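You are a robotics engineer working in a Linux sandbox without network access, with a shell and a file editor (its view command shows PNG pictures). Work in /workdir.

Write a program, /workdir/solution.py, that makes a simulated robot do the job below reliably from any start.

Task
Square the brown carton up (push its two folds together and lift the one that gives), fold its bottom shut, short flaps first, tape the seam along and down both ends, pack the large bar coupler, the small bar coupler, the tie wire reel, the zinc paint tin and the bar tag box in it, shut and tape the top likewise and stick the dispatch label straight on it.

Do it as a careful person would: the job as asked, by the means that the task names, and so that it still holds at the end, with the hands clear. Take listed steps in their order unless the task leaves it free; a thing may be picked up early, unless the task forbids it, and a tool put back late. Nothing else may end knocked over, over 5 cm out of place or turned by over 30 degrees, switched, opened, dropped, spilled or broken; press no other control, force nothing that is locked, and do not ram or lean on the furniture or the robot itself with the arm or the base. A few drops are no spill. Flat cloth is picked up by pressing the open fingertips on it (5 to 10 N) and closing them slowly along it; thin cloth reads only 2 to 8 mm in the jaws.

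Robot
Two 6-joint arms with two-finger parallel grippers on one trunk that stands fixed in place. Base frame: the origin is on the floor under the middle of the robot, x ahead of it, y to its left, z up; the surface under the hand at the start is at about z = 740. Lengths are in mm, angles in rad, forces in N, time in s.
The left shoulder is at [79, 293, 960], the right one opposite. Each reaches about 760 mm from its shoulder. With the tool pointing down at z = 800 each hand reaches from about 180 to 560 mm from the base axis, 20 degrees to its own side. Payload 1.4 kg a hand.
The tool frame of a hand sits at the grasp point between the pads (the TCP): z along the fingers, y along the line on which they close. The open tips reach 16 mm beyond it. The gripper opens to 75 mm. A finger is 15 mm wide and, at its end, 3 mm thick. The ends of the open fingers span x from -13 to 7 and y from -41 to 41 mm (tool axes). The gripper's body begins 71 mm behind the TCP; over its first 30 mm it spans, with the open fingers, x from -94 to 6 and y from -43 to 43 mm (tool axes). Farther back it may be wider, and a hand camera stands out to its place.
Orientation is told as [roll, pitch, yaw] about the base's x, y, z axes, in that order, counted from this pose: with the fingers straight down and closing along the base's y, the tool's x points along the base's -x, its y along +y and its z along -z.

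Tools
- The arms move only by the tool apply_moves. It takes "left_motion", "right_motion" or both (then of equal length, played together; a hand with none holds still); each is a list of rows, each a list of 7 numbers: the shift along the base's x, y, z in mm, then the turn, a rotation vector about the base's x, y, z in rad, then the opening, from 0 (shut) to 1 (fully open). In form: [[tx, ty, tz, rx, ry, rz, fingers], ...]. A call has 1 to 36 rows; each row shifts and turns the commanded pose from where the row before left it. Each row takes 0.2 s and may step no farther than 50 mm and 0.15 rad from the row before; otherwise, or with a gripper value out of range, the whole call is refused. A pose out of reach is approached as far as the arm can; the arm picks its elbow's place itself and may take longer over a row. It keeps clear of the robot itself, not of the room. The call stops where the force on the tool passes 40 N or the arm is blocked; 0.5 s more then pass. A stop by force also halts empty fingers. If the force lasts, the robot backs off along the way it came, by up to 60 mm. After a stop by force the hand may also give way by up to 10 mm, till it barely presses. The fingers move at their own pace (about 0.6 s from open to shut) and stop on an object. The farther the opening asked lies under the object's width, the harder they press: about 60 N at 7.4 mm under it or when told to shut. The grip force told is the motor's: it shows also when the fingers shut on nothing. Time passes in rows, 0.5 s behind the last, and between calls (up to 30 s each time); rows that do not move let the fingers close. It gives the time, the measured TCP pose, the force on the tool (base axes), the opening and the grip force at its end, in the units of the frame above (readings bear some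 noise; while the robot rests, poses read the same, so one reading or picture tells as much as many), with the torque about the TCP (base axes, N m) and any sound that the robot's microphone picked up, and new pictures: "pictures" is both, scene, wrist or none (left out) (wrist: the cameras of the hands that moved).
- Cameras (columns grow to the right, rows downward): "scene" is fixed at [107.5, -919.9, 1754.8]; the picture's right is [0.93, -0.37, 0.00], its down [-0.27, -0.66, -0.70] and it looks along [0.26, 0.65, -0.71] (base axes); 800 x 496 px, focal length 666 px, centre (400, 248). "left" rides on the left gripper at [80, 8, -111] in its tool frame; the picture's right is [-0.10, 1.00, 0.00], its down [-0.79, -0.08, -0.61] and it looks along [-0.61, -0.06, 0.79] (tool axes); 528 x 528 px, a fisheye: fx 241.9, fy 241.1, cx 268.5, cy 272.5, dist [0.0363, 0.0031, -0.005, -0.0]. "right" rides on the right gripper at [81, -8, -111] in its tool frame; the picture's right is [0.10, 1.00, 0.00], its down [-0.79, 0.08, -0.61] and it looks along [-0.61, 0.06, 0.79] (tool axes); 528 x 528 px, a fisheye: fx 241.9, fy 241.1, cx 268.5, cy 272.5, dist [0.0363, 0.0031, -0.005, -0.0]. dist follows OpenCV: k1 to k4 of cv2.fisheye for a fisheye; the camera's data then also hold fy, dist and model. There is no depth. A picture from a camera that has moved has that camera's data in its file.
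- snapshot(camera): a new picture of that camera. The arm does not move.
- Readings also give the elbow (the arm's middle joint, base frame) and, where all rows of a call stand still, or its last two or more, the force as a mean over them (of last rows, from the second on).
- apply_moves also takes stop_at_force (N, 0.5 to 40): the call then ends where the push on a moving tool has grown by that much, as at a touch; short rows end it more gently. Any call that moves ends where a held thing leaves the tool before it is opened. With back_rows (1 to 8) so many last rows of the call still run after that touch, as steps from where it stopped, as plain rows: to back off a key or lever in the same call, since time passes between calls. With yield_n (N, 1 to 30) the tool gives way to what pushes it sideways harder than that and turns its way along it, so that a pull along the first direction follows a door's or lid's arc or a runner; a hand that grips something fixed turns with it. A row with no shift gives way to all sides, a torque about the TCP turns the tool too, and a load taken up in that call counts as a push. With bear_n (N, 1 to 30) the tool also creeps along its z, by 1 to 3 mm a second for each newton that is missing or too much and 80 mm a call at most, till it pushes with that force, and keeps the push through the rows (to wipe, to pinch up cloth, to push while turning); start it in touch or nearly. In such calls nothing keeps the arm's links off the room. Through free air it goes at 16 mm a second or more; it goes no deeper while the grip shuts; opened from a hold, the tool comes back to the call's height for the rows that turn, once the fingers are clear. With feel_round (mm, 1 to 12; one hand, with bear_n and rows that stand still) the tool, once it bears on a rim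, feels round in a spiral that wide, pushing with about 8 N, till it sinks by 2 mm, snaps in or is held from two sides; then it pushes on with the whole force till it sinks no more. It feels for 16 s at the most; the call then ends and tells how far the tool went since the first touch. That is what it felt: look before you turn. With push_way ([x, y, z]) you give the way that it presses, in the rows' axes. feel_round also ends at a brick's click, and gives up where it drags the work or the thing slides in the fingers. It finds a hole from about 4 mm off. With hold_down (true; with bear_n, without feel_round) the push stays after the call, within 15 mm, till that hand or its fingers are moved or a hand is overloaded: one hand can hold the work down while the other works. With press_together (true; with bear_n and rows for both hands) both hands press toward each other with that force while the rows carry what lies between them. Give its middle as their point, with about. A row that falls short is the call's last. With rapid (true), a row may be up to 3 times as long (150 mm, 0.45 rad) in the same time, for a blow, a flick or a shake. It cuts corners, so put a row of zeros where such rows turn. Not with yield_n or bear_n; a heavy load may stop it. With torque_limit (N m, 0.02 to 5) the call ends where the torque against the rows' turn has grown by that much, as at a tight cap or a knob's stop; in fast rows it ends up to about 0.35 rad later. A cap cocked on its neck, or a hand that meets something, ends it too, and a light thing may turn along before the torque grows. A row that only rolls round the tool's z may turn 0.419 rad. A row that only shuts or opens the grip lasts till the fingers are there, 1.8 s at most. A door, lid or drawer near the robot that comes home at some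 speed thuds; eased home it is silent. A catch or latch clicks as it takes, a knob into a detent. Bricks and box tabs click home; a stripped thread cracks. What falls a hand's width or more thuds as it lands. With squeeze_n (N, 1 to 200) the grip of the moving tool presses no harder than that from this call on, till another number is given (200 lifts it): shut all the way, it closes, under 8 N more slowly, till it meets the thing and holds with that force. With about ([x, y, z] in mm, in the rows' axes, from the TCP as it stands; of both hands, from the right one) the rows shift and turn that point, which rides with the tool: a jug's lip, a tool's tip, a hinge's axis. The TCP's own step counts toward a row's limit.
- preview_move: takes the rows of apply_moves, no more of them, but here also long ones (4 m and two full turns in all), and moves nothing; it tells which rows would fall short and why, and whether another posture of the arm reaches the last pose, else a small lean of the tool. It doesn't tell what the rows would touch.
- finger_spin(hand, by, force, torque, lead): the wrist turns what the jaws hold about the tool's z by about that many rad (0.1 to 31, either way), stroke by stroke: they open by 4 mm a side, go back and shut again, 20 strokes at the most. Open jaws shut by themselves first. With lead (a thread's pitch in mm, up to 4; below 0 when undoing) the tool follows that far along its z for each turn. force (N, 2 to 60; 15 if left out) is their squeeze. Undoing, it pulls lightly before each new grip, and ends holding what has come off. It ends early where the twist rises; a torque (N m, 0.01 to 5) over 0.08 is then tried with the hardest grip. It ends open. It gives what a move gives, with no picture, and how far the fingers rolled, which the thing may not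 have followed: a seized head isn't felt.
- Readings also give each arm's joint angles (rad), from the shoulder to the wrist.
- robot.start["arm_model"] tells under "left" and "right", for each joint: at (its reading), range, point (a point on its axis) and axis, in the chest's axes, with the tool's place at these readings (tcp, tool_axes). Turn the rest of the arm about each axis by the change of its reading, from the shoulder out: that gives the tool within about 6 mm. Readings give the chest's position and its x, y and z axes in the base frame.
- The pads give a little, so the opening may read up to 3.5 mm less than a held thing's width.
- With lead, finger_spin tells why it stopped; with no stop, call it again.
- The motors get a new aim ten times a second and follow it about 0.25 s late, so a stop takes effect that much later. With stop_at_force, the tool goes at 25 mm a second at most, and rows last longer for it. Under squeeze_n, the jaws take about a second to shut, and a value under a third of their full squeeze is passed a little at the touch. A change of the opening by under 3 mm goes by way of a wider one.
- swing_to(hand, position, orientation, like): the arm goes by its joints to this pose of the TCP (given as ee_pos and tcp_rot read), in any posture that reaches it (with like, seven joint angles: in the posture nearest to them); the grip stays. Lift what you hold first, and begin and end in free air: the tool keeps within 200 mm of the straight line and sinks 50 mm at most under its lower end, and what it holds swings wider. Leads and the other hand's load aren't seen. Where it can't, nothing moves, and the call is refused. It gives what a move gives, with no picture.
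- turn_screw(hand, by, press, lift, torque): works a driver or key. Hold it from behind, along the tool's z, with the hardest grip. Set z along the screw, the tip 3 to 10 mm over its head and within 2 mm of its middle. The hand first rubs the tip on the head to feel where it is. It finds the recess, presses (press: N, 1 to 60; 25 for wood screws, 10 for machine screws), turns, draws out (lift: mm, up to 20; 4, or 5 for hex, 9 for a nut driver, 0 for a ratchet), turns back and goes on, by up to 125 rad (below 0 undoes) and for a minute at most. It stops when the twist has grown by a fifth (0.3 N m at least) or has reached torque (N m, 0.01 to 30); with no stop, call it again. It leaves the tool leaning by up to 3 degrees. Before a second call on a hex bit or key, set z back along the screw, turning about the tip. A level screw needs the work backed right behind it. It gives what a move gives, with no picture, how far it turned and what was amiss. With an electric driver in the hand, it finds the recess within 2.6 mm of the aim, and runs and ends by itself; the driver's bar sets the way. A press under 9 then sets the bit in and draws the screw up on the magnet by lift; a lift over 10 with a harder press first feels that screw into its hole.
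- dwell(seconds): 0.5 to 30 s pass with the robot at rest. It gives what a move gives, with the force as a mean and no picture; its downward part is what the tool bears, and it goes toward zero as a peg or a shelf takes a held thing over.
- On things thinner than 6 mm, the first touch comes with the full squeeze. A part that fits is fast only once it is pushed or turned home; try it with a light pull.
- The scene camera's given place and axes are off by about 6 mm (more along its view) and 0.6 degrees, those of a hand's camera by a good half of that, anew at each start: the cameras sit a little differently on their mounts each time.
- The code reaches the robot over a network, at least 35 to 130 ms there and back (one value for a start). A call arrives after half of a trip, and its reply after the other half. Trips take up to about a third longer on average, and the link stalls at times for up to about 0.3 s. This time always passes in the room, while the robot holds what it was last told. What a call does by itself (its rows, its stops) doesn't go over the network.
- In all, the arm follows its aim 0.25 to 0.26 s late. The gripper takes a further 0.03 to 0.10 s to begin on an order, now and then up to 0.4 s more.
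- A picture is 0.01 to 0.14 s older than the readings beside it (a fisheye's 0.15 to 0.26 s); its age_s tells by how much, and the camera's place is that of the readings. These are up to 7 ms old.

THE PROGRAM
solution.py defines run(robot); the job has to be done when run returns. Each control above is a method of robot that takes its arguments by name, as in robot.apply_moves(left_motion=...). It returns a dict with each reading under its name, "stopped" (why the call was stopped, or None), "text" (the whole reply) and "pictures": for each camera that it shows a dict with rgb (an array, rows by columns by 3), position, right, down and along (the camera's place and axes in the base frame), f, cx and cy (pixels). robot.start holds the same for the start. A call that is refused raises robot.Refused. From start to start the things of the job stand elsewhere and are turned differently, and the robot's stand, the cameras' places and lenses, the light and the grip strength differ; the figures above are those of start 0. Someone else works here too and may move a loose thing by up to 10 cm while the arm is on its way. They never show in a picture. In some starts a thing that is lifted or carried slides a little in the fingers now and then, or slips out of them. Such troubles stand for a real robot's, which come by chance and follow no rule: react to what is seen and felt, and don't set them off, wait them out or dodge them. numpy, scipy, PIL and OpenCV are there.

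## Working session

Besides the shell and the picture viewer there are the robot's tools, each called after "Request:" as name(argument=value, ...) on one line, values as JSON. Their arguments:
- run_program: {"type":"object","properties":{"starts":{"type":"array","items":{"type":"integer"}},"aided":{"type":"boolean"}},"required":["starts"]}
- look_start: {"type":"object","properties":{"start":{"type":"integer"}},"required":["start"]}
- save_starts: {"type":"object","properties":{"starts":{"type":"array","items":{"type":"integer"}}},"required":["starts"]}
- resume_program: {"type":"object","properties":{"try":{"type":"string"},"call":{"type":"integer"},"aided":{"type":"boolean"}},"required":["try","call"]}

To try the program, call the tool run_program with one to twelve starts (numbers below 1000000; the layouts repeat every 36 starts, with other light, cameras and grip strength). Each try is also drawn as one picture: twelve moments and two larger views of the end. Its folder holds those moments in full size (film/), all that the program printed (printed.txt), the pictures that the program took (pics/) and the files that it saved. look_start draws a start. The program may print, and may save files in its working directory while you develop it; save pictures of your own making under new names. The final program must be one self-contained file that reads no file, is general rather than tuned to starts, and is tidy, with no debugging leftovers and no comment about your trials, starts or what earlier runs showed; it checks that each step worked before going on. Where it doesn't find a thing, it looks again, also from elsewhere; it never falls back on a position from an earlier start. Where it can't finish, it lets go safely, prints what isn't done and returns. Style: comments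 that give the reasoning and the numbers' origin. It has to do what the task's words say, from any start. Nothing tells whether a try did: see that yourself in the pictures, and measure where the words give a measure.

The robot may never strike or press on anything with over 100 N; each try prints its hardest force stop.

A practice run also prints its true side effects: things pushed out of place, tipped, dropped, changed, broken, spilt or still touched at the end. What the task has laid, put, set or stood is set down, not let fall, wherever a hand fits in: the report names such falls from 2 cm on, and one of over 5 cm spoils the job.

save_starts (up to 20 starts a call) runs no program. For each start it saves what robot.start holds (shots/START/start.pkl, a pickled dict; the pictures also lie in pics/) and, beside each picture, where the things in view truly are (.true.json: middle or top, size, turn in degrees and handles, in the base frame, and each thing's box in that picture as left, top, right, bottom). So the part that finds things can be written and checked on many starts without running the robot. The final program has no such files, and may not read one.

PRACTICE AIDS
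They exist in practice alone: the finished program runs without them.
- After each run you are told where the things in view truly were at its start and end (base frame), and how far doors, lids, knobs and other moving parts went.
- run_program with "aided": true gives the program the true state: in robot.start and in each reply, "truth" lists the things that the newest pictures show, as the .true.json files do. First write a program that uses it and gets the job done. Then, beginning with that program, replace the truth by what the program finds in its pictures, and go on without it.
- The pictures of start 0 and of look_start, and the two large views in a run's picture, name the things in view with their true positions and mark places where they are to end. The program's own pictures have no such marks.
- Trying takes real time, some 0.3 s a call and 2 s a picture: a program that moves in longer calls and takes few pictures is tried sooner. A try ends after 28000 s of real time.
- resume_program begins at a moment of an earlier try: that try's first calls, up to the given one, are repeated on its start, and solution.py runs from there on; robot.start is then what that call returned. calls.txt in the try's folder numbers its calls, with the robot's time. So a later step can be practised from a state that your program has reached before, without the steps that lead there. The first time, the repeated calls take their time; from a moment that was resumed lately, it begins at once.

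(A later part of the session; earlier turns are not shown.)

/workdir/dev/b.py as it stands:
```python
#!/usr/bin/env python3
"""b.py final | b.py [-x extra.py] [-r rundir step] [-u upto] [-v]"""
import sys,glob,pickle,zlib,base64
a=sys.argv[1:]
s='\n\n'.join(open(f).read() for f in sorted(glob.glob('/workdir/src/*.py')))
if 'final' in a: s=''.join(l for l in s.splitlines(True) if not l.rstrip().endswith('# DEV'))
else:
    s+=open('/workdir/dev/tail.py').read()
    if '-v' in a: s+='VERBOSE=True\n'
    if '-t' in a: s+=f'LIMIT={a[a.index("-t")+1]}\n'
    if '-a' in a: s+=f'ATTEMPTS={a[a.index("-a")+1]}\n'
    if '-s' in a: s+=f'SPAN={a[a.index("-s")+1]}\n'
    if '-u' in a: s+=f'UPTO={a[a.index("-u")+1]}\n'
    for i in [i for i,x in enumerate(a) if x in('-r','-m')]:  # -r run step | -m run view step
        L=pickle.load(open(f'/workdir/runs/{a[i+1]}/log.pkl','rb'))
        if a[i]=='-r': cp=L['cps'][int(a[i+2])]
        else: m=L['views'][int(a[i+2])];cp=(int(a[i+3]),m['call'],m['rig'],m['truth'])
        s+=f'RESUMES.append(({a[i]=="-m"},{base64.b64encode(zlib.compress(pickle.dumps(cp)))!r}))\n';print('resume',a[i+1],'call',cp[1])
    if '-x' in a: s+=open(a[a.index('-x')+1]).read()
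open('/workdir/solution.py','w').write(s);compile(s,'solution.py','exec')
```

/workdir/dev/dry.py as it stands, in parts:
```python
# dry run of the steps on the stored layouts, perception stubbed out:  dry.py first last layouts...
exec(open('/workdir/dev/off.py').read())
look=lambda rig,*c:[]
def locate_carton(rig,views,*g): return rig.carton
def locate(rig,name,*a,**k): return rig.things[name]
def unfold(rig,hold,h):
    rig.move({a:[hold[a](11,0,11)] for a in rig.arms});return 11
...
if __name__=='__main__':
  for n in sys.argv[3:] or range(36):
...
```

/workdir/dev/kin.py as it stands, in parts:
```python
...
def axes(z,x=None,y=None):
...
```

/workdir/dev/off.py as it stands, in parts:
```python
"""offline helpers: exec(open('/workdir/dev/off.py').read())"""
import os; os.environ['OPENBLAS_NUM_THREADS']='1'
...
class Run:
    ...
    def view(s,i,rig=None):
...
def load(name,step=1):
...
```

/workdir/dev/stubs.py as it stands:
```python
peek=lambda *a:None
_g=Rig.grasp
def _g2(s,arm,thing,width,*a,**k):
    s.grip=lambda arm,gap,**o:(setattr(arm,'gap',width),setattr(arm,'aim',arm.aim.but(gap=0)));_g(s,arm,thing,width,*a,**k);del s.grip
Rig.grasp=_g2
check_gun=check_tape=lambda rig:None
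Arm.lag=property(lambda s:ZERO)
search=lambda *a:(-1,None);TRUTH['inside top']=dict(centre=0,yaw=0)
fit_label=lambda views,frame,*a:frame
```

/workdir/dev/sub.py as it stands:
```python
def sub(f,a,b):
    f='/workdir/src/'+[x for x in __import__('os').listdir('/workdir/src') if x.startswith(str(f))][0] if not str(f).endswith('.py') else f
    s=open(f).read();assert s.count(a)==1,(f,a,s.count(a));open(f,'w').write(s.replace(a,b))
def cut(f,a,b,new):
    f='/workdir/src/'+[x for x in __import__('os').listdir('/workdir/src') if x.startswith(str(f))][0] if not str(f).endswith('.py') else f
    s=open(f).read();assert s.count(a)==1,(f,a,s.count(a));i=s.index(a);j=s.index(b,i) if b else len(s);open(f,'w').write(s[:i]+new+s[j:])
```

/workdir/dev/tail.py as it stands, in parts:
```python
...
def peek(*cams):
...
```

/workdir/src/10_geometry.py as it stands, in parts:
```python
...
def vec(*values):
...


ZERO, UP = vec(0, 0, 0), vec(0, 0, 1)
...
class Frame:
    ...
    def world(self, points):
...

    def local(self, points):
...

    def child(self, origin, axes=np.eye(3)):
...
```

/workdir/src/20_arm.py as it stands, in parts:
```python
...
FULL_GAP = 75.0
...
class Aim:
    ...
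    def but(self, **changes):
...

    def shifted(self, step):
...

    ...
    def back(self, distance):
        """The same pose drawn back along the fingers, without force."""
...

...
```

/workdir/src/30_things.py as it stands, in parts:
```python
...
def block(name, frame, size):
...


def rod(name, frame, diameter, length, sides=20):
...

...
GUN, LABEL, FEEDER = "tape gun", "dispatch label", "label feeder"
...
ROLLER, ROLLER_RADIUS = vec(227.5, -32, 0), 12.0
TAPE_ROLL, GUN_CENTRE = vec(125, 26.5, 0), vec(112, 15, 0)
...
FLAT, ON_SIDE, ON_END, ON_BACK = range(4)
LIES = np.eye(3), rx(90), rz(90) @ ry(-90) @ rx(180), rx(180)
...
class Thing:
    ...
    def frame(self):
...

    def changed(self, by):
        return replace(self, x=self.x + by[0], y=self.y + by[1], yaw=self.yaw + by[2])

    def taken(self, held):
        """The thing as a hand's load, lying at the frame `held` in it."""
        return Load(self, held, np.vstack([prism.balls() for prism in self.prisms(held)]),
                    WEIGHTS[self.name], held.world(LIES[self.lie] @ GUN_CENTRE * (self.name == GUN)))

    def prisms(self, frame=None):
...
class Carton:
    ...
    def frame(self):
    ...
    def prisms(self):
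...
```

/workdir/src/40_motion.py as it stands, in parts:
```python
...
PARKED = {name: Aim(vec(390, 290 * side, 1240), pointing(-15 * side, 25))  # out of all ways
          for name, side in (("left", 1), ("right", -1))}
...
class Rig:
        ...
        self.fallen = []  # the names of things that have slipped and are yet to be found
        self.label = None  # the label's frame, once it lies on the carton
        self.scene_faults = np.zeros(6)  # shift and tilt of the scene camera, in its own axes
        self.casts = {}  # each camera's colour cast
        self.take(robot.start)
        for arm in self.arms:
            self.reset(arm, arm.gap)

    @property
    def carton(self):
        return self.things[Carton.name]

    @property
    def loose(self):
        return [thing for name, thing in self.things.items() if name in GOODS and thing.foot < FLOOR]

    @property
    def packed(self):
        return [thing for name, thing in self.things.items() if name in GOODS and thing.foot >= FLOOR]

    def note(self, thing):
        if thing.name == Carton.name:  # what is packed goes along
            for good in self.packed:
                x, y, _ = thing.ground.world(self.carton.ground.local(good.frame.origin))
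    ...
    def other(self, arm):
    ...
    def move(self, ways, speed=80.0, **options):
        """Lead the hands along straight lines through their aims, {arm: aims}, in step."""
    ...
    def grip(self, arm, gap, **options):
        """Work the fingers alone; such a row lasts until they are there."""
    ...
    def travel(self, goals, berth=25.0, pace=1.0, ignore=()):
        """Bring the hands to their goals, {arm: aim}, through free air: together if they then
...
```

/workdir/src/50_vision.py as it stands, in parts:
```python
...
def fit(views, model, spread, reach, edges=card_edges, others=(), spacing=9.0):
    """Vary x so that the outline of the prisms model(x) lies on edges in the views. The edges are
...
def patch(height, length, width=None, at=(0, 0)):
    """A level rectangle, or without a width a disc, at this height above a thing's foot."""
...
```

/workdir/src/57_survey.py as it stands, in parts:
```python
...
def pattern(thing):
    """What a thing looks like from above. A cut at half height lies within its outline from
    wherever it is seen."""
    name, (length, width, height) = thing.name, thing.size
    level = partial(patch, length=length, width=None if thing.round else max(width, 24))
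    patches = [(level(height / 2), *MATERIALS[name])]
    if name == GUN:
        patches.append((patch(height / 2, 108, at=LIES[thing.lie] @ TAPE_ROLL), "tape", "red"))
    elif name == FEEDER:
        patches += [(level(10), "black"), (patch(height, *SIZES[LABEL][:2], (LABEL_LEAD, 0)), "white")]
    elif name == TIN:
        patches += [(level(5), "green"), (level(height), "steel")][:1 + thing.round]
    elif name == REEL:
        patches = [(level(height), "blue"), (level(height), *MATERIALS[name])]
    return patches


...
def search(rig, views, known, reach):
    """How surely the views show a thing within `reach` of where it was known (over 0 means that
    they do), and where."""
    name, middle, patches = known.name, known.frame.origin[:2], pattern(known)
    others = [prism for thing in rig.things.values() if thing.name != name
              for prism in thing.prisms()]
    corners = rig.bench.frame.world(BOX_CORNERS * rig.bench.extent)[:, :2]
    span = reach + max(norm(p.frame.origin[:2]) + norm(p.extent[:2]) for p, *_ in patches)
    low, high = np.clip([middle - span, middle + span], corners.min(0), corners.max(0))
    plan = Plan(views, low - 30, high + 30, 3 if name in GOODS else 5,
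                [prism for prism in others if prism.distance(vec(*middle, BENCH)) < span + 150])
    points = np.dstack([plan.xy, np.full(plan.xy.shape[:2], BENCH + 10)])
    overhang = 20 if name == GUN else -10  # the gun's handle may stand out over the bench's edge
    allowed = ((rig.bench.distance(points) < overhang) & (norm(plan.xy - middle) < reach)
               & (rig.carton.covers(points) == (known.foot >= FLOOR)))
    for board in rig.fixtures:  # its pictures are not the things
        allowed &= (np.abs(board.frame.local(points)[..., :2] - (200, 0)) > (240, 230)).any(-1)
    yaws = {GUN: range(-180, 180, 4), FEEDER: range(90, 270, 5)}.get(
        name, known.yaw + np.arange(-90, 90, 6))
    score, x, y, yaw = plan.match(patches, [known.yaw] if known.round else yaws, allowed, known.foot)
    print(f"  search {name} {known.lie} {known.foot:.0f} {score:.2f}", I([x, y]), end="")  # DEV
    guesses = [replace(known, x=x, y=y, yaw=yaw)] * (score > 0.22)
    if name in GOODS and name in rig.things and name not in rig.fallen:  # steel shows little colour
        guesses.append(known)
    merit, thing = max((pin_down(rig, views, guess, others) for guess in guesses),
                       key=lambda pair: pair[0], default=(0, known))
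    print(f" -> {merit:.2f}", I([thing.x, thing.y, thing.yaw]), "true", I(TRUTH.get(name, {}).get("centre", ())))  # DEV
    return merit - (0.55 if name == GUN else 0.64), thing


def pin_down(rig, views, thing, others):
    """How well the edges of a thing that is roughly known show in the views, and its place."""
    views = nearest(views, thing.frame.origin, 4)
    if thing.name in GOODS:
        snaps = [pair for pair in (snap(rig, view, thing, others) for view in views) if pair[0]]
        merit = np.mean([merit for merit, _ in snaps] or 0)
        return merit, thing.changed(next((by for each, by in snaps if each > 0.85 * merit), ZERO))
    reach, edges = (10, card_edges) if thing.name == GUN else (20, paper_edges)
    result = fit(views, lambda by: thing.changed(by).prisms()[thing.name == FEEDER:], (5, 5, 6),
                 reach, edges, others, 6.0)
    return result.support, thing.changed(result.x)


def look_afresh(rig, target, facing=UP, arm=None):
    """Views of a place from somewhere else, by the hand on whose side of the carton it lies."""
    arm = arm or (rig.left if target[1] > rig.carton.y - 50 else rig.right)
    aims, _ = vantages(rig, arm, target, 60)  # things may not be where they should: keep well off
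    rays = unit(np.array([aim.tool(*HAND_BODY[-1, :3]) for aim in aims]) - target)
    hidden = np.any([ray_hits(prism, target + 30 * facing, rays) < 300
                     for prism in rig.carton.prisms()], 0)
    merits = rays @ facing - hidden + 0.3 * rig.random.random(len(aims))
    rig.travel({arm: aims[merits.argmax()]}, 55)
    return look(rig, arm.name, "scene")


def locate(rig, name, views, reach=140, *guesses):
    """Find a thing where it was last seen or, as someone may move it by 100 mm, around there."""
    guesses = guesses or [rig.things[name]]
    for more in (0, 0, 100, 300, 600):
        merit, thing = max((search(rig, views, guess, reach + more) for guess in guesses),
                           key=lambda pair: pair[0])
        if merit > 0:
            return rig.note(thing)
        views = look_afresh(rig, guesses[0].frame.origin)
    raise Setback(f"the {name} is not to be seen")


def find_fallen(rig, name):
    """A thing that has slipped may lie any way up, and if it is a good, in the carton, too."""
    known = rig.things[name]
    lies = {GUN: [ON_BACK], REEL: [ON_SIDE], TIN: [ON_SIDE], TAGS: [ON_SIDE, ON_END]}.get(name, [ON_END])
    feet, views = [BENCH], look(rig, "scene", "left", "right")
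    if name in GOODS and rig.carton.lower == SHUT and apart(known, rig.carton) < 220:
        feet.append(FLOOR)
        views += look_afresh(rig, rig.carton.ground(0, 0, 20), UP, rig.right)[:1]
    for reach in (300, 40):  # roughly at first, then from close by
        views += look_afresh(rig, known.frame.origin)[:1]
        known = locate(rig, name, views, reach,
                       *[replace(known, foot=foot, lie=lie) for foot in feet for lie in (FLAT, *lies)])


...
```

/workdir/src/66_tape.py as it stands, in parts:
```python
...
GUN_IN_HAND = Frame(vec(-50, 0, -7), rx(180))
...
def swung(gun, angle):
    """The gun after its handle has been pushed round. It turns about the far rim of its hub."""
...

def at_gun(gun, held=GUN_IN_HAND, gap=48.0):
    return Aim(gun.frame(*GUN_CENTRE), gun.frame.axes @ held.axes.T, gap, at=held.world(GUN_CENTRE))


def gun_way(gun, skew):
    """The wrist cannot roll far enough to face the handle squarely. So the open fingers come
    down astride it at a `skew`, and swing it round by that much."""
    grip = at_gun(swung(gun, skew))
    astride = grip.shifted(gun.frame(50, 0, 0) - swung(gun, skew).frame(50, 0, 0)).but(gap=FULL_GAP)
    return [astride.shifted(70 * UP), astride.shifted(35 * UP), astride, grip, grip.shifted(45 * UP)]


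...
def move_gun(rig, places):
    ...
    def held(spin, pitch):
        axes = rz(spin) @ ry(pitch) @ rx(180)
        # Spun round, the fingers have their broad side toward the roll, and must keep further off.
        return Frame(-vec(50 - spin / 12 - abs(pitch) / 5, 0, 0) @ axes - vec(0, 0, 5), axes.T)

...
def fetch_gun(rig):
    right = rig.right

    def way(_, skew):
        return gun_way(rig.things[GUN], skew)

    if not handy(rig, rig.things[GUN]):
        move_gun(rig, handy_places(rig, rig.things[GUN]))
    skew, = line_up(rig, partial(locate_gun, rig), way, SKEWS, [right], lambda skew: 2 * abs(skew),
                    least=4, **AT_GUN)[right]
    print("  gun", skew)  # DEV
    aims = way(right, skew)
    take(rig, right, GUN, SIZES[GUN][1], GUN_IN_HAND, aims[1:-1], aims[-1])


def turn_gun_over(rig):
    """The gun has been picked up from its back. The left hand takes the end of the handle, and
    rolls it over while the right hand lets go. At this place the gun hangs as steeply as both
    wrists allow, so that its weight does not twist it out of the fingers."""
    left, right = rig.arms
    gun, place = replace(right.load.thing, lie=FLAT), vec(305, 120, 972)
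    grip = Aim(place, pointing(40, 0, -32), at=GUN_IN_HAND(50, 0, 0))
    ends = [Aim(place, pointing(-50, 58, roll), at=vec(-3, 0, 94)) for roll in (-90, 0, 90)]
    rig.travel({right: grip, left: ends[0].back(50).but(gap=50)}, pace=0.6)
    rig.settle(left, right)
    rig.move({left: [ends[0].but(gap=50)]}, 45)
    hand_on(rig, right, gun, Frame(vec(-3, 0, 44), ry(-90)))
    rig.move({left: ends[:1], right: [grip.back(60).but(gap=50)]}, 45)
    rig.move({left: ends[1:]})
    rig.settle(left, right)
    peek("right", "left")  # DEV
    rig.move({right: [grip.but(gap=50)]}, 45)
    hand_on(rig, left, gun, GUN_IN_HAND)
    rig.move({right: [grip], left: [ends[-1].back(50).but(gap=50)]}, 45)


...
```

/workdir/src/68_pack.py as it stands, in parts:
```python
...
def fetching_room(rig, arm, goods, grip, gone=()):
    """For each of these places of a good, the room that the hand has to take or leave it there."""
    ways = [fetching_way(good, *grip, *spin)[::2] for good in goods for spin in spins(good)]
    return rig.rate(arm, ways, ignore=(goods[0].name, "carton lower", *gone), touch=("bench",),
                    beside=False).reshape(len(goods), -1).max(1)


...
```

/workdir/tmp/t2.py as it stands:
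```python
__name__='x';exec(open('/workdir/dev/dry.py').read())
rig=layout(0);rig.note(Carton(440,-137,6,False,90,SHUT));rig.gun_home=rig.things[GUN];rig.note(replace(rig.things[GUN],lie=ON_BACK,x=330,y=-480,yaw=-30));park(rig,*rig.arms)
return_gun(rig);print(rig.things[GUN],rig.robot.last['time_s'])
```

```bash
cd /workdir; cat > tmp/e.py <<'EOF'
exec(open('/workdir/dev/sub.py').read())
sub(30,'''    def changed(self, by):
        return replace(self, x=self.x + by[0], y=self.y + by[1], yaw=self.yaw + by[2])
''','''    @property
    def centre(self):
        """Its centre of gravity, in its frame."""
        return LIES[self.lie] @ GUN_CENTRE * (self.name == GUN)

    def changed(self, by):
        return replace(self, x=self.x + by[0], y=self.y + by[1], yaw=self.yaw + by[2])
''')
sub(30,'held.world(LIES[self.lie] @ GUN_CENTRE * (self.name == GUN)))','held.world(self.centre))')
sub(30,'''        if name == GUN:
            return [block(name, frame, (127, 20, 28)),
                    rod(name, frame.child(TAPE_ROLL), 106, 49),
                    rod(name, frame.child(ROLLER), 2 * ROLLER_RADIUS, 52)]''','''        if name == GUN:  # its side plate matters only when that is on top
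            return [block(name, frame, (127, 20, 28)),
                    rod(name, frame.child(TAPE_ROLL), 106, 49),
                    rod(name, frame.child(ROLLER), 2 * ROLLER_RADIUS, 52),
                    block(name, frame.child((135, 0, -27)), (180, 62, 2))][:3 + (self.lie != FLAT)]''')
sub(57,'''    if name == GUN:
        patches.append((patch(height / 2, 108, at=LIES[thing.lie] @ TAPE_ROLL), "tape", "red"))''','''    if name == GUN and thing.lie == FLAT:
        patches.append((patch(height / 2, 108, at=TAPE_ROLL), "tape", "red"))
    elif name == GUN:  # the side plate hides half of the roll and some of the handle
        patches = [(patch(height / 2, 100, 24, (-13, 0)), "red"),
                   (patch(height - 8, 80, 44, (TAPE_ROLL[0], -56)), "tape", "red")]''')
sub(57,'''    result = fit(views, lambda by: thing.changed(by).prisms()[thing.name == FEEDER:], (5, 5, 6),
                 reach, edges, others, 6.0)''','''    result = fit(views, lambda by: thing.changed(by).prisms()[thing.name == FEEDER:3], (5, 5, 6),
                 reach, edges, others + thing.prisms()[3:], 6.0)''')
sub(57,'''    merits = rays @ facing - hidden + 0.3 * rig.random.random(len(aims))''','''    aside = np.abs([ray @ aim.axes[:, 1] for ray, aim in zip(rays, aims)])
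    merits = rays @ facing - hidden - 0.4 * aside + 0.3 * rig.random.random(len(aims))''')
sub(57,'''    for more in (0, 0, 100, 300, 600):''','''    for turn, more in enumerate((0, 0, 100, 100, 300, 600, 600)):''')
sub(57,'''        views = look_afresh(rig, guesses[0].frame.origin)
''','''        thing = (thing, guesses[0])[turn % 2]
        views = look_afresh(rig, thing.frame.world(thing.centre))
''')
sub(57,'look_afresh(rig, known.frame.origin)[:1]','look_afresh(rig, known.frame.world(known.centre))[:1]')
sub(66,'''def at_gun(gun, held=GUN_IN_HAND, gap=48.0):''','''def gun_grip(gun):
    """When the gun lies on its back, its side plate covers the handle from 45 mm on."""
    return GUN_IN_HAND.child((23 * (gun.lie != FLAT), 0, 0))


def at_gun(gun, held, gap=48.0):''')
sub(66,'''    grip = at_gun(swung(gun, skew))
    astride = grip.shifted(gun.frame(50, 0, 0) - swung(gun, skew).frame(50, 0, 0)).but(gap=FULL_GAP)''','''    grip, spot = at_gun(swung(gun, skew), gun_grip(gun)), gun_grip(gun).local(ZERO)
    astride = grip.shifted(gun.frame(*spot) - swung(gun, skew).frame(*spot)).but(gap=FULL_GAP)''')
sub(66,'''        return Frame(-vec(50 - spin / 12 - abs(pitch) / 5, 0, 0) @ axes - vec(0, 0, 5), axes.T)''','''        behind = gun_grip(rig.things[GUN]).origin[0] + spin / 12 + abs(pitch) / 5
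        return Frame(behind * axes[0] - vec(0, 0, 5), axes.T)''')
sub(66,'SIZES[GUN][1], GUN_IN_HAND, aims[1:-1], aims[-1])','SIZES[GUN][1], gun_grip(rig.things[GUN]), aims[1:-1], aims[-1])')
sub(66,'''    rig.travel({right: grip, left: ends[0].back(50).but(gap=50)}, pace=0.6)''','''    first = grip.but(at=right.load.frame(50, 0, 0))
    rig.travel({right: first, left: ends[0].back(50).but(gap=50)}, pace=0.6)''')
sub(66,'''right: [grip.back(60).but(gap=50)]}, 45)
    rig.move({left: ends[1:]})''','''right: [first.back(60).but(gap=50)]}, 45)
    rig.move({left: ends[1:], right: [grip.back(60).but(gap=50)]})''')
sub(66,'''    rig.move({left: [ends[0].but(gap=50)]}, 45)
''','''    rig.move({left: [ends[0].but(gap=50)]}, 45)
    peek("right", "left")  # DEV
''')
EOF
python3 tmp/e.py; python3 tmp/t2.py; cat > tmp/t.py <<'EOF'
exec(open('/workdir/dev/off.py').read())
r=Run('081_start0')
for i in range(6,17,2):
    RIG=rig=r.rig(i)
    vs=[r.view(j,rig) for j in (i,i+1)]
    for lie in (FLAT,ON_BACK): search(rig,vs,replace(rig.things[GUN],lie=lie),400)
EOF
python3 tmp/t.py; grep -B12 "^5 " tmp/dry_a.txt | cut -c1-150
```

```text
  gun 56
  grasp tape gun 20.0 of 20
  grasp tape gun 20.0 of 20
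  grasp tape gun 20.0 of 20
  gun back 0,0
Thing(name='tape gun', x=np.float64(416.69733871643206), y=np.float64(-553.2183255884127), yaw=np.float64(9.550495257453747), foot=740.0, lie=0) 70.2
  search tape gun 0 740 0.26 368,-641 -> 0.33 370,-648,90 true 
  search tape gun 3 740 0.33 363,-634 -> 0.26 368,-634,113 true 
  search tape gun 0 740 0.12 278,-596 -> 0.00 448,-346,0 true 
  search tape gun 3 740 0.24 403,-639 -> 0.68 398,-638,127 true 
  search tape gun 0 740 0.21 358,-646 -> 0.00 448,-346,0 true 
  search tape gun 3 740 0.33 368,-644 -> 0.69 373,-646,115 true 
  search tape gun 0 740 0.17 388,-526 -> 0.00 448,-346,0 true 
  search tape gun 3 740 0.24 413,-639 -> 0.37 410,-633,133 true 
  search tape gun 0 740 0.33 388,-641 -> 0.29 389,-642,98 true 
  search tape gun 3 740 0.47 378,-654 -> 0.61 379,-645,117 true 
  search tape gun 0 740 0.33 388,-671 -> 0.21 392,-670,-63 true 
  search tape gun 3 740 0.61 378,-649 -> 0.68 379,-646,117 true 
  roller -1,174,38
  gun back 0,0
  place 10 0,440,-137,6
  carry dict_values([(70, 70, 15, -150), (80, 80, 15, -120)])
  place 10 0,460,-137,6
  carry dict_values([(70, 60, 15, 30), (80, 70, 15, -90)])
  grasp large bar coupler 60.0 of 60
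  stow large bar coupler 10,8 -14,-97,0,91,36,-2,3,8
  shift small bar coupler (0, 0) 320,80,15,40
  grasp small bar coupler 30.0 of 30
  grasp small bar coupler 30.0 of 30
  stow small bar coupler 11,10 35,24,0,91,-4,-15,-12,-8
5 45s 60s 95s 205s 236s 268s 314s pack the tie wire reel FAILS the right hand has no room (-6 mm at best) pack:240 take_up:225 fetch:66 460,-137,6 cpu
```

```bash
cd /workdir; cat > tmp/e.py <<'EOF'
exec(open('/workdir/dev/sub.py').read())
sub(68,'''                    beside=False).reshape(len(goods), -1).max(1)''','''                    beside=[PARKED[rig.other(arm).name]]).reshape(len(goods), -1).max(1)''')
sub(57,'TRUTH.get(name, {})','TRUTH.get(name.replace("tape", "red tape"), {})')
EOF
python3 tmp/e.py; python3 dev/dry.py 1 10 5 | tail -1; python3 dev/b.py -t 3500 -a 4 -s 1 -m 080_start0 68 4; grep -v "^  " tmp/dry_a.txt | cut -c1-200 | tail -8
```

```text
5 45s 60s 95s 205s 236s 268s 314s pack the tie wire reel FAILS the right hand has no room (-6 mm at best) pack:240 take_up:225 fetch:66 460,-137,6 cpu 21
resume 080_start0 call 132
9 33s 48s 86s 224s 257s 304s 351s 398s 449s 495s 532s 669s 705s 752s 460,-145,6 cpu 36
10 44s 58s 93s 204s 235s 283s 305s 352s 401s 448s 482s 593s 631s 677s 460,-137,6 cpu 33
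11 24s 39s 74s 183s 213s 241s 288s 337s 386s 432s 466s 575s 615s 661s 460,-137,6 cpu 33
12 36s 52s 92s 200s 231s 278s 327s 372s 400s 447s 483s 593s 632s 679s 460,-137,6 cpu 34
13 31s 46s 81s 188s 220s 267s 318s 366s 414s 462s 498s 606s 644s 691s 460,-137,6 cpu 32
14 24s 38s 73s 181s 212s 264s 311s 355s 404s 452s 487s 595s 633s 679s 460,-137,6 cpu 33
15 25s 39s 77s 214s 247s 293s 357s 403s 454s 499s 534s 670s 708s 755s 460,-137,6 cpu 34
16 25s 39s 77s 213s 246s 291s 340s pack the tie wire reel FAILS the tie wire reel cannot be passed to the right hand pack:240 take_up:224 pass_on:210 460,-137,6 cpu 19
```

Request:
run_program(starts=[0,1,2,4,5,6,9,10,11,12,13,14], aided=true)

```text
start 0: the program ran to its end; ended at 371 s after 220 calls; force stops 0; side effects: none; picture: runs/082_start0/film.png
truly, at the start (base frame, mm): brown carton middle [412.0, -123.0, 742.0], turned -85.0 degrees; large bar coupler middle [316.0, 50.0, 756.0], turned 179.0 degrees; brown carton inside top [367.0, -127.0, 828.0], turned -85.0 degrees; small bar coupler middle [349.0, 333.0, 753.0], turned -74.0 degrees; tie wire reel middle [401.0, 97.0, 755.0], turned 152.0 degrees; zinc paint tin middle [352.0, 212.0, 760.0], turned 169.0 degrees; bar tag box middle [441.0, 320.0, 755.0], turned -104.0 degrees; dispatch label middle [542.0, 159.0, 815.0], turned -112.0 degrees; brown carton left bottom flap middle [319.0, -96.0, 749.0], turned to 0.0 degrees (shut 90.0, open 0.0); brown carton front bottom flap middle [318.0, -131.0, 742.0], turned to 0.0 degrees (shut 90.0, open 0.0); brown carton left wall middle [409.0, -88.0, 749.0], turned to 2.0 degrees (shut 90.0, open 0.0); brown carton left top flap middle [498.0, -81.0, 749.0], turned to 0.0 degrees (shut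 90.0, open 0.0); brown carton front top flap middle [505.0, -116.0, 742.0], turned to 0.0 degrees (shut 90.0, open 0.0); label feeder middle [566.0, 149.0, 777.0], turned -112.0 degrees; brown carton back bottom flap middle [332.0, -301.0, 752.0], turned to 0.0 degrees (shut 90.0, open 0.0); brown carton back wall middle [426.0, -293.0, 752.0], turned to 178.0 degrees (shut 90.0, open 0.0)
truly, at the end (base frame, mm): brown carton middle [361.0, -143.0, 876.0], turned -84.0 degrees; large bar coupler middle [316.0, 50.0, 756.0], turned 179.0 degrees; brown carton inside top [447.0, -133.0, 921.0], turned -84.0 degrees; small bar coupler middle [349.0, 333.0, 753.0], turned -74.0 degrees; tie wire reel middle [401.0, 97.0, 755.0], turned 152.0 degrees; zinc paint tin middle [352.0, 212.0, 760.0], turned 169.0 degrees; bar tag box middle [441.0, 320.0, 755.0], turned -104.0 degrees; dispatch label middle [542.0, 159.0, 815.0], turned -112.0 degrees; brown carton right bottom flap middle [457.0, -213.0, 923.0], turned to 89.9 degrees (shut 90.0, open 0.0); brown carton front bottom flap middle [404.0, -138.0, 927.0], turned to 90.2 degrees (shut 90.0, open 0.0); brown carton back bottom flap middle [491.0, -131.0, 927.0], turned to 90.2 degrees (shut 90.0, open 0.0); brown carton right wall middle [461.0, -256.0, 876.0], turned to 88.9 degrees (shut 90.0, open 0.0); brown carton left bottom flap middle [438.0, -57.0, 923.0], turned to 89.9 degrees (shut 90.0, open 0.0); brown carton back wall middle [534.0, -127.0, 876.0], turned to 91.1 degrees (shut 90.0, open 0.0)
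truly, parts that move: brown carton left bottom flap turns from 90 (shut) to 0 (open) degrees: 0 at the start, 0 to 162.4 on the way, 89.9 at the end; brown carton front bottom flap turns from 90 (shut) to 0 (open) degrees: 0 at the start, -9 to 90.3 on the way, 90.2 at the end; brown carton left wall turns from 90 (shut) to 0 (open) degrees: 2 at the start, 2 to 133.8 on the way, 88.9 at the end; brown carton left top flap turns from 90 (shut) to 0 (open) degrees: 0 at the start, 0 to 0 on the way, 0 at the end; brown carton front top flap turns from 90 (shut) to 0 (open) degrees: 0 at the start, 0 to 0.8 on the way, 0.1 at the end; brown carton back bottom flap turns from 90 (shut) to 0 (open) degrees: 0 at the start, -11 to 90.3 on the way, 90.2 at the end; brown carton back wall turns from 90 (shut) to 0 (open) degrees: 178 at the start, 46.2 to 178 on the way, 91.1 at the end; brown carton right bottom flap turns from 90 (shut) to 0 (open) degrees: -0 at the start, -0 to 163.3 on the way, 89.9 at the end

start 1: the program ran to its end; ended at 523 s after 302 calls; force stops 0; side effects: none; picture: runs/082_start1/film.png
truly, at the start (base frame, mm): brown carton middle [360.0, -145.0, 742.0], turned -90.0 degrees; large bar coupler middle [269.0, 209.0, 756.0], turned -13.0 degrees; brown carton inside top [315.0, -145.0, 828.0], turned -90.0 degrees; small bar coupler middle [284.0, 15.0, 753.0], turned 34.0 degrees; tie wire reel middle [209.0, 97.0, 755.0], turned 84.0 degrees; zinc paint tin middle [369.0, 62.0, 760.0], turned -11.0 degrees; bar tag box middle [432.0, 258.0, 755.0], turned -26.0 degrees; dispatch label middle [505.0, 70.0, 815.0], turned -90.0 degrees; brown carton left bottom flap middle [270.0, -110.0, 749.0], turned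 to 0.0 degrees (shut 90.0, open 0.0); brown carton left wall middle [360.0, -110.0, 749.0], turned to 2.0 degrees (shut 90.0, open 0.0); brown carton front bottom flap middle [266.0, -145.0, 742.0], turned to 0.0 degrees (shut 90.0, open 0.0); brown carton left top flap middle [450.0, -110.0, 749.0], turned to 0.0 degrees (shut 90.0, open 0.0); brown carton front top flap middle [454.0, -145.0, 742.0], turned to 0.0 degrees (shut 90.0, open 0.0); brown carton back wall middle [360.0, -315.0, 752.0], turned to 178.0 degrees (shut 90.0, open 0.0); brown carton back bottom flap middle [266.0, -315.0, 752.0], turned to 0.0 degrees (shut 90.0, open 0.0); brown carton back top flap middle [454.0, -315.0, 752.0], turned to 0.0 degrees (shut 90.0, open 0.0)
truly, at the end (base frame, mm): brown carton middle [357.0, -149.0, 876.0], turned -82.0 degrees; large bar coupler middle [269.0, 209.0, 756.0], turned -13.0 degrees; brown carton inside top [443.0, -138.0, 921.0], turned -82.0 degrees; small bar coupler middle [284.0, 15.0, 753.0], turned 34.0 degrees; tie wire reel middle [209.0, 97.0, 755.0], turned 84.0 degrees; zinc paint tin middle [363.0, 122.0, 760.0], turned 5.0 degrees; bar tag box middle [432.0, 258.0, 755.0], turned -26.0 degrees; dispatch label middle [505.0, 70.0, 815.0], turned -90.0 degrees; brown carton right bottom flap middle [456.0, -219.0, 923.0], turned to 90.0 degrees (shut 90.0, open 0.0); brown carton front bottom flap middle [400.0, -144.0, 927.0], turned to 90.3 degrees (shut 90.0, open 0.0); brown carton back bottom flap middle [487.0, -138.0, 927.0], turned to 90.3 degrees (shut 90.0, open 0.0); brown carton right wall middle [460.0, -262.0, 876.0], turned to 87.7 degrees (shut 90.0, open 0.0); brown carton left bottom flap middle [432.0, -63.0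, 923.0], turned to 90.0 degrees (shut 90.0, open 0.0); brown carton back wall middle [530.0, -133.0, 876.0], turned to 92.3 degrees (shut 90.0, open 0.0)
truly, parts that move: brown carton left bottom flap turns from 90 (shut) to 0 (open) degrees: 0 at the start, 0 to 163 on the way, 90 at the end; brown carton left wall turns from 90 (shut) to 0 (open) degrees: 2 at the start, 2 to 135 on the way, 87.7 at the end; brown carton front bottom flap turns from 90 (shut) to 0 (open) degrees: 0 at the start, -4.1 to 90.3 on the way, 90.3 at the end; brown carton left top flap turns from 90 (shut) to 0 (open) degrees: 0 at the start, 0 to 0 on the way, 0 at the end; brown carton front top flap turns from 90 (shut) to 0 (open) degrees: 0 at the start, -1.1 to 1.3 on the way, 0.3 at the end; brown carton back wall turns from 90 (shut) to 0 (open) degrees: 178 at the start, 45 to 178 on the way, 92.3 at the end; brown carton back bottom flap turns from 90 (shut) to 0 (open) degrees: 0 at the start, -4.2 to 90.3 on the way, 90.3 at the end; brown carton back top flap turns from 90 (shut) to 0 (open) degrees: 0 at the start, 0 to 1.4 on the way, 0.9 at the end

start 2: the program ran to its end; ended at 884 s after 435 calls; force stops 0; side effects: none; picture: runs/082_start2/film.png
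truly, at the start (base frame, mm): brown carton middle [410.0, -145.0, 742.0], turned -90.0 degrees; large bar coupler middle [311.0, 214.0, 756.0], turned -173.0 degrees; brown carton inside top [365.0, -145.0, 828.0], turned -90.0 degrees; small bar coupler middle [423.0, 61.0, 753.0], turned 125.0 degrees; tie wire reel middle [285.0, 31.0, 755.0], turned -175.0 degrees; zinc paint tin middle [405.0, 250.0, 760.0], turned 73.0 degrees; bar tag box middle [418.0, 147.0, 755.0], turned -172.0 degrees; dispatch label middle [555.0, 70.0, 815.0], turned -90.0 degrees; brown carton left bottom flap middle [320.0, -110.0, 749.0], turned to 0.0 degrees (shut 90.0, open 0.0); brown carton front bottom flap middle [316.0, -145.0, 742.0], turned to 0.0 degrees (shut 90.0, open 0.0); brown carton left wall middle [410.0, -110.0, 749.0], turned to 2.0 degrees (shut 90.0, open 0.0); brown carton left top flap middle [500.0, -110.0, 749.0], turned to 0.0 degrees (shut 90.0, open 0.0); brown carton back bottom flap middle [316.0, -315.0, 752.0], turned to 0.0 degrees (shut 90.0, open 0.0); brown carton front top flap middle [504.0, -145.0, 742.0], turned to 0.0 degrees (shut 90.0, open 0.0); brown carton back wall middle [410.0, -315.0, 752.0], turned to 178.0 degrees (shut 90.0, open 0.0); brown carton back top flap middle [504.0, -315.0, 752.0], turned to 0.0 degrees (shut 90.0, open 0.0)
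truly, at the end (base frame, mm): brown carton middle [544.0, -126.0, 792.0], turned -84.0 degrees; dispatch label middle [417.0, -140.0, 845.0], turned -175.0 degrees; brown carton right top flap middle [465.0, -213.0, 839.0], turned to 89.9 degrees (shut 90.0, open 0.0); brown carton back top flap middle [414.0, -140.0, 843.0], turned to 90.2 degrees (shut 90.0, open 0.0)
truly, parts that move: brown carton left bottom flap turns from 90 (shut) to 0 (open) degrees: 0 at the start, 0 to 164.4 on the way, 89.7 at the end; brown carton front bottom flap turns from 90 (shut) to 0 (open) degrees: 0 at the start, -1.5 to 90.3 on the way, 90 at the end; brown carton left wall turns from 90 (shut) to 0 (open) degrees: 2 at the start, 2 to 134.8 on the way, 89.6 at the end; brown carton left top flap turns from 90 (shut) to 0 (open) degrees: 0 at the start, 0 to 163.2 on the way, 89.9 at the end; brown carton back bottom flap turns from 90 (shut) to 0 (open) degrees: 0 at the start, 0 to 90.3 on the way, 90 at the end; brown carton front top flap turns from 90 (shut) to 0 (open) degrees: 0 at the start, -0.3 to 90.3 on the way, 90.1 at the end; brown carton back wall turns from 90 (shut) to 0 (open) degrees: 178 at the start, 45.2 to 178 on the way, 90.4 at the end; brown carton back top flap turns from 90 (shut) to 0 (open) degrees: 0 at the start, 0 to 90.3 on the way, 90.2 at the end

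start 4: the program ran to its end; ended at 584 s after 336 calls; force stops 0; side effects: none; picture: runs/082_start4/film.png
truly, at the start (base frame, mm): brown carton middle [460.0, -145.0, 742.0], turned -90.0 degrees; large bar coupler middle [297.0, 89.0, 756.0], turned -177.0 degrees; brown carton inside top [415.0, -145.0, 828.0], turned -90.0 degrees; small bar coupler middle [340.0, 220.0, 753.0], turned -120.0 degrees; tie wire reel middle [488.0, 22.0, 755.0], turned 95.0 degrees; zinc paint tin middle [362.0, 138.0, 760.0], turned 86.0 degrees; bar tag box middle [444.0, 137.0, 755.0], turned 88.0 degrees; dispatch label middle [605.0, 70.0, 815.0], turned -90.0 degrees; brown carton left bottom flap middle [370.0, -110.0, 749.0], turned to 0.0 degrees (shut 90.0, open 0.0); brown carton front bottom flap middle [366.0, -145.0, 742.0], turned to 0.0 degrees (shut 90.0, open 0.0); brown carton left wall middle [460.0, -110.0, 749.0], turned to 2.0 degrees (shut 90.0, open 0.0); label feeder middle [631.0, 70.0, 777.0], turned -90.0 degrees; brown carton back bottom flap middle [366.0, -315.0, 752.0], turned to 0.0 degrees (shut 90.0, open 0.0); brown carton left top flap middle [550.0, -110.0, 749.0], turned to 0.0 degrees (shut 90.0, open 0.0); brown carton back wall middle [460.0, -315.0, 752.0], turned to 178.0 degrees (shut 90.0, open 0.0); brown carton front top flap middle [554.0, -145.0, 742.0], turned to 0.0 degrees (shut 90.0, open 0.0)
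truly, at the end (base frame, mm): brown carton middle [540.0, -125.0, 792.0], turned -84.0 degrees; large bar coupler middle [365.0, 99.0, 756.0], turned 151.0 degrees; brown carton inside top [454.0, -133.0, 748.0], turned -84.0 degrees; small bar coupler middle [340.0, 220.0, 753.0], turned -120.0 degrees; tie wire reel middle [581.0, 259.0, 755.0], turned -12.0 degrees; zinc paint tin middle [438.0, 240.0, 760.0], turned -108.0 degrees; bar tag box middle [444.0, 137.0, 755.0], turned 88.0 degrees; dispatch label middle [605.0, 70.0, 815.0], turned -90.0 degrees; brown carton right top flap middle [466.0, -256.0, 882.0], turned to 1.4 degrees (shut 90.0, open 0.0); brown carton back top flap middle [369.0, -148.0, 886.0], turned to 1.1 degrees (shut 90.0, open 0.0); brown carton front top flap middle [539.0, -125.0, 886.0], turned to 1.0 degrees (shut 90.0, open 0.0)
truly, parts that move: brown carton left bottom flap turns from 90 (shut) to 0 (open) degrees: 0 at the start, 0 to 162 on the way, 90 at the end; brown carton front bottom flap turns from 90 (shut) to 0 (open) degrees: 0 at the start, -6.5 to 90.3 on the way, 90.2 at the end; brown carton left wall turns from 90 (shut) to 0 (open) degrees: 2 at the start, 2 to 133.7 on the way, 88 at the end; brown carton back bottom flap turns from 90 (shut) to 0 (open) degrees: 0 at the start, -7.7 to 90.3 on the way, 90 at the end; brown carton left top flap turns from 90 (shut) to 0 (open) degrees: 0 at the start, 0 to 5.2 on the way, 1.4 at the end; brown carton back wall turns from 90 (shut) to 0 (open) degrees: 178 at the start, 46.3 to 178 on the way, 92 at the end; brown carton front top flap turns from 90 (shut) to 0 (open) degrees: 0 at the start, -0.2 to 1.2 on the way, 1 at the end; brown carton back top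 flap turns from 90 (shut) to 0 (open) degrees: 0 at the start, 0 to 1.2 on the way, 1.1 at the end

start 5: the program ran to its end; ended at 423 s after 247 calls; force stops 0; side effects: wk gun is still touched; picture: runs/082_start5/film.png
truly, at the start (base frame, mm): brown carton middle [410.0, -145.0, 742.0], turned -90.0 degrees; large bar coupler middle [305.0, 55.0, 756.0], turned -90.0 degrees; brown carton inside top [365.0, -145.0, 828.0], turned -90.0 degrees; small bar coupler middle [471.0, 259.0, 753.0], turned -47.0 degrees; tie wire reel middle [402.0, 46.0, 755.0], turned -95.0 degrees; zinc paint tin middle [314.0, 213.0, 760.0], turned -29.0 degrees; bar tag box middle [495.0, 185.0, 755.0], turned 0.0 degrees; dispatch label middle [555.0, 70.0, 815.0], turned -90.0 degrees; brown carton left bottom flap middle [320.0, -110.0, 749.0], turned to 0.0 degrees (shut 90.0, open 0.0); brown carton front bottom flap middle [316.0, -145.0, 742.0], turned to 0.0 degrees (shut 90.0, open 0.0); brown carton left wall middle [410.0, -110.0, 749.0], turned to 2.0 degrees (shut 90.0, open 0.0); brown carton back bottom flap middle [316.0, -315.0, 752.0], turned to 0.0 degrees (shut 90.0, open 0.0); brown carton left top flap middle [500.0, -110.0, 749.0], turned to 0.0 degrees (shut 90.0, open 0.0); brown carton back wall middle [410.0, -315.0, 752.0], turned to 178.0 degrees (shut 90.0, open 0.0); brown carton front top flap middle [504.0, -145.0, 742.0], turned to 0.0 degrees (shut 90.0, open 0.0); brown carton back top flap middle [504.0, -315.0, 752.0], turned to 0.0 degrees (shut 90.0, open 0.0)
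truly, at the end (base frame, mm): brown carton middle [261.0, -214.0, 876.0], turned -61.0 degrees; large bar coupler middle [305.0, 55.0, 756.0], turned -90.0 degrees; small bar coupler middle [471.0, 259.0, 753.0], turned -47.0 degrees; tie wire reel middle [408.0, 116.0, 755.0], turned -20.0 degrees; zinc paint tin middle [314.0, 213.0, 760.0], turned -29.0 degrees; bar tag box middle [495.0, 185.0, 755.0], turned 0.0 degrees; dispatch label middle [555.0, 70.0, 815.0], turned -90.0 degrees; red tape gun middle [471.0, -12.0, 1028.0], turned 111.0 degrees; brown carton back bottom flap middle [389.0, -144.0, 960.0], turned to 40.2 degrees (shut 90.0, open 0.0); brown carton back wall middle [413.0, -131.0, 876.0], turned to 90.6 degrees (shut 90.0, open 0.0); brown carton left bottom flap middle [299.0, -103.0, 925.0], turned to 87.1 degrees (shut 90.0, open 0.0); brown carton left wall middle [278.0, -66.0, 876.0], turned to 89.4 degrees (shut 90.0, open 0.0); brown carton front bottom flap middle [285.0, -200.0, 960.0], turned to 40.9 degrees (shut 90.0, open 0.0); brown carton right bottom flap middle [375.0, -241.0, 925.0], turned to 87.0 degrees (shut 90.0, open 0.0); brown carton back top flap middle [414.0, -130.0, 783.0], turned to -1.1 degrees (shut 90.0, open 0.0); label feeder middle [581.0, 70.0, 777.0], turned -90.0 degrees
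truly, parts that move: brown carton left bottom flap turns from 90 (shut) to 0 (open) degrees: 0 at the start, 0 to 161.9 on the way, 87.1 at the end; brown carton front bottom flap turns from 90 (shut) to 0 (open) degrees: 0 at the start, -6.8 to 82.4 on the way, 40.9 at the end; brown carton left wall turns from 90 (shut) to 0 (open) degrees: 2 at the start, 2 to 133.9 on the way, 89.4 at the end; brown carton back bottom flap turns from 90 (shut) to 0 (open) degrees: 0 at the start, -8.6 to 80.9 on the way, 40.2 at the end; brown carton left top flap turns from 90 (shut) to 0 (open) degrees: 0 at the start, 0 to 0 on the way, 0 at the end; brown carton back wall turns from 90 (shut) to 0 (open) degrees: 178 at the start, 46.1 to 178 on the way, 90.6 at the end; brown carton front top flap turns from 90 (shut) to 0 (open) degrees: 0 at the start, -1.8 to 1.1 on the way, -1.8 at the end; brown carton back top flap turns from 90 (shut) to 0 (open) degrees: 0 at the start, -1.1 to 0 on the way, -1.1 at the end

start 6: the program ran to its end; ended at 452 s after 278 calls; force stops 1, the hardest at 40 N; side effects: none; picture: runs/082_start6/film.png
truly, at the start (base frame, mm): brown carton middle [465.0, -76.0, 742.0], turned -67.0 degrees; large bar coupler middle [445.0, 153.0, 756.0], turned -118.0 degrees; brown carton inside top [424.0, -94.0, 828.0], turned -67.0 degrees; small bar coupler middle [460.0, 305.0, 753.0], turned 91.0 degrees; tie wire reel middle [570.0, 206.0, 755.0], turned -56.0 degrees; zinc paint tin middle [380.0, 327.0, 760.0], turned -34.0 degrees; bar tag box middle [568.0, 358.0, 755.0], turned 43.0 degrees; dispatch label middle [697.0, 182.0, 815.0], turned -99.0 degrees; brown carton left bottom flap middle [368.0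, -80.0, 749.0], turned to 0.0 degrees (shut 90.0, open 0.0); brown carton front bottom flap middle [379.0, -113.0, 742.0], turned to 0.0 degrees (shut 90.0, open 0.0); brown carton left wall middle [451.0, -44.0, 749.0], turned to 2.0 degrees (shut 90.0, open 0.0); brown carton left top flap middle [534.0, -9.0, 749.0], turned to 0.0 degrees (shut 90.0, open 0.0); brown carton back bottom flap middle [445.0, -270.0, 752.0], turned to 0.0 degrees (shut 90.0, open 0.0); brown carton front top flap middle [551.0, -40.0, 742.0], turned to 0.0 degrees (shut 90.0, open 0.0); brown carton back wall middle [532.0, -233.0, 752.0], turned to 178.0 degrees (shut 90.0, open 0.0); brown carton back top flap middle [618.0, -196.0, 752.0], turned to 0.0 degrees (shut 90.0, open 0.0)
truly, at the end (base frame, mm): brown carton middle [360.0, -154.0, 876.0], turned -84.0 degrees; large bar coupler middle [450.0, 194.0, 756.0], turned -118.0 degrees; brown carton inside top [446.0, -144.0, 921.0], turned -84.0 degrees; small bar coupler middle [460.0, 305.0, 753.0], turned 91.0 degrees; tie wire reel middle [570.0, 206.0, 755.0], turned -56.0 degrees; zinc paint tin middle [380.0, 327.0, 760.0], turned -34.0 degrees; bar tag box middle [568.0, 358.0, 755.0], turned 43.0 degrees; dispatch label middle [697.0, 182.0, 815.0], turned -99.0 degrees; brown carton right bottom flap middle [456.0, -224.0, 923.0], turned to 90.0 degrees (shut 90.0, open 0.0); brown carton front bottom flap middle [403.0, -149.0, 927.0], turned to 90.3 degrees (shut 90.0, open 0.0); brown carton back bottom flap middle [490.0, -143.0, 927.0], turned to 90.3 degrees (shut 90.0, open 0.0); brown carton right wall middle [460.0, -267.0, 876.0], turned to 88.9 degrees (shut 90.0, open 0.0); brown carton left bottom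 flap middle [437.0, -68.0, 923.0], turned to 90.0 degrees (shut 90.0, open 0.0); brown carton back wall middle [533.0, -138.0, 876.0], turned to 91.1 degrees (shut 90.0, open 0.0)
truly, parts that move: brown carton left bottom flap turns from 90 (shut) to 0 (open) degrees: 0 at the start, -1 to 163.3 on the way, 90 at the end; brown carton front bottom flap turns from 90 (shut) to 0 (open) degrees: 0 at the start, -2.3 to 90.3 on the way, 90.3 at the end; brown carton left wall turns from 90 (shut) to 0 (open) degrees: 2 at the start, 2 to 129 on the way, 88.9 at the end; brown carton left top flap turns from 90 (shut) to 0 (open) degrees: 0 at the start, 0 to 0.1 on the way, 0.1 at the end; brown carton back bottom flap turns from 90 (shut) to 0 (open) degrees: 0 at the start, -2.2 to 90.3 on the way, 90.3 at the end; brown carton front top flap turns from 90 (shut) to 0 (open) degrees: 0 at the start, -1.4 to 1 on the way, -0.3 at the end; brown carton back wall turns from 90 (shut) to 0 (open) degrees: 178 at the start, 51 to 178 on the way, 91.1 at the end; brown carton back top flap turns from 90 (shut) to 0 (open) degrees: 0 at the start, 0 to 1.8 on the way, 1.8 at the end

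start 9: the program ran to its end; ended at 363 s after 238 calls; force stops 1, the hardest at 40 N; side effects: wk carton is still touched; picture: runs/082_start9/film.png
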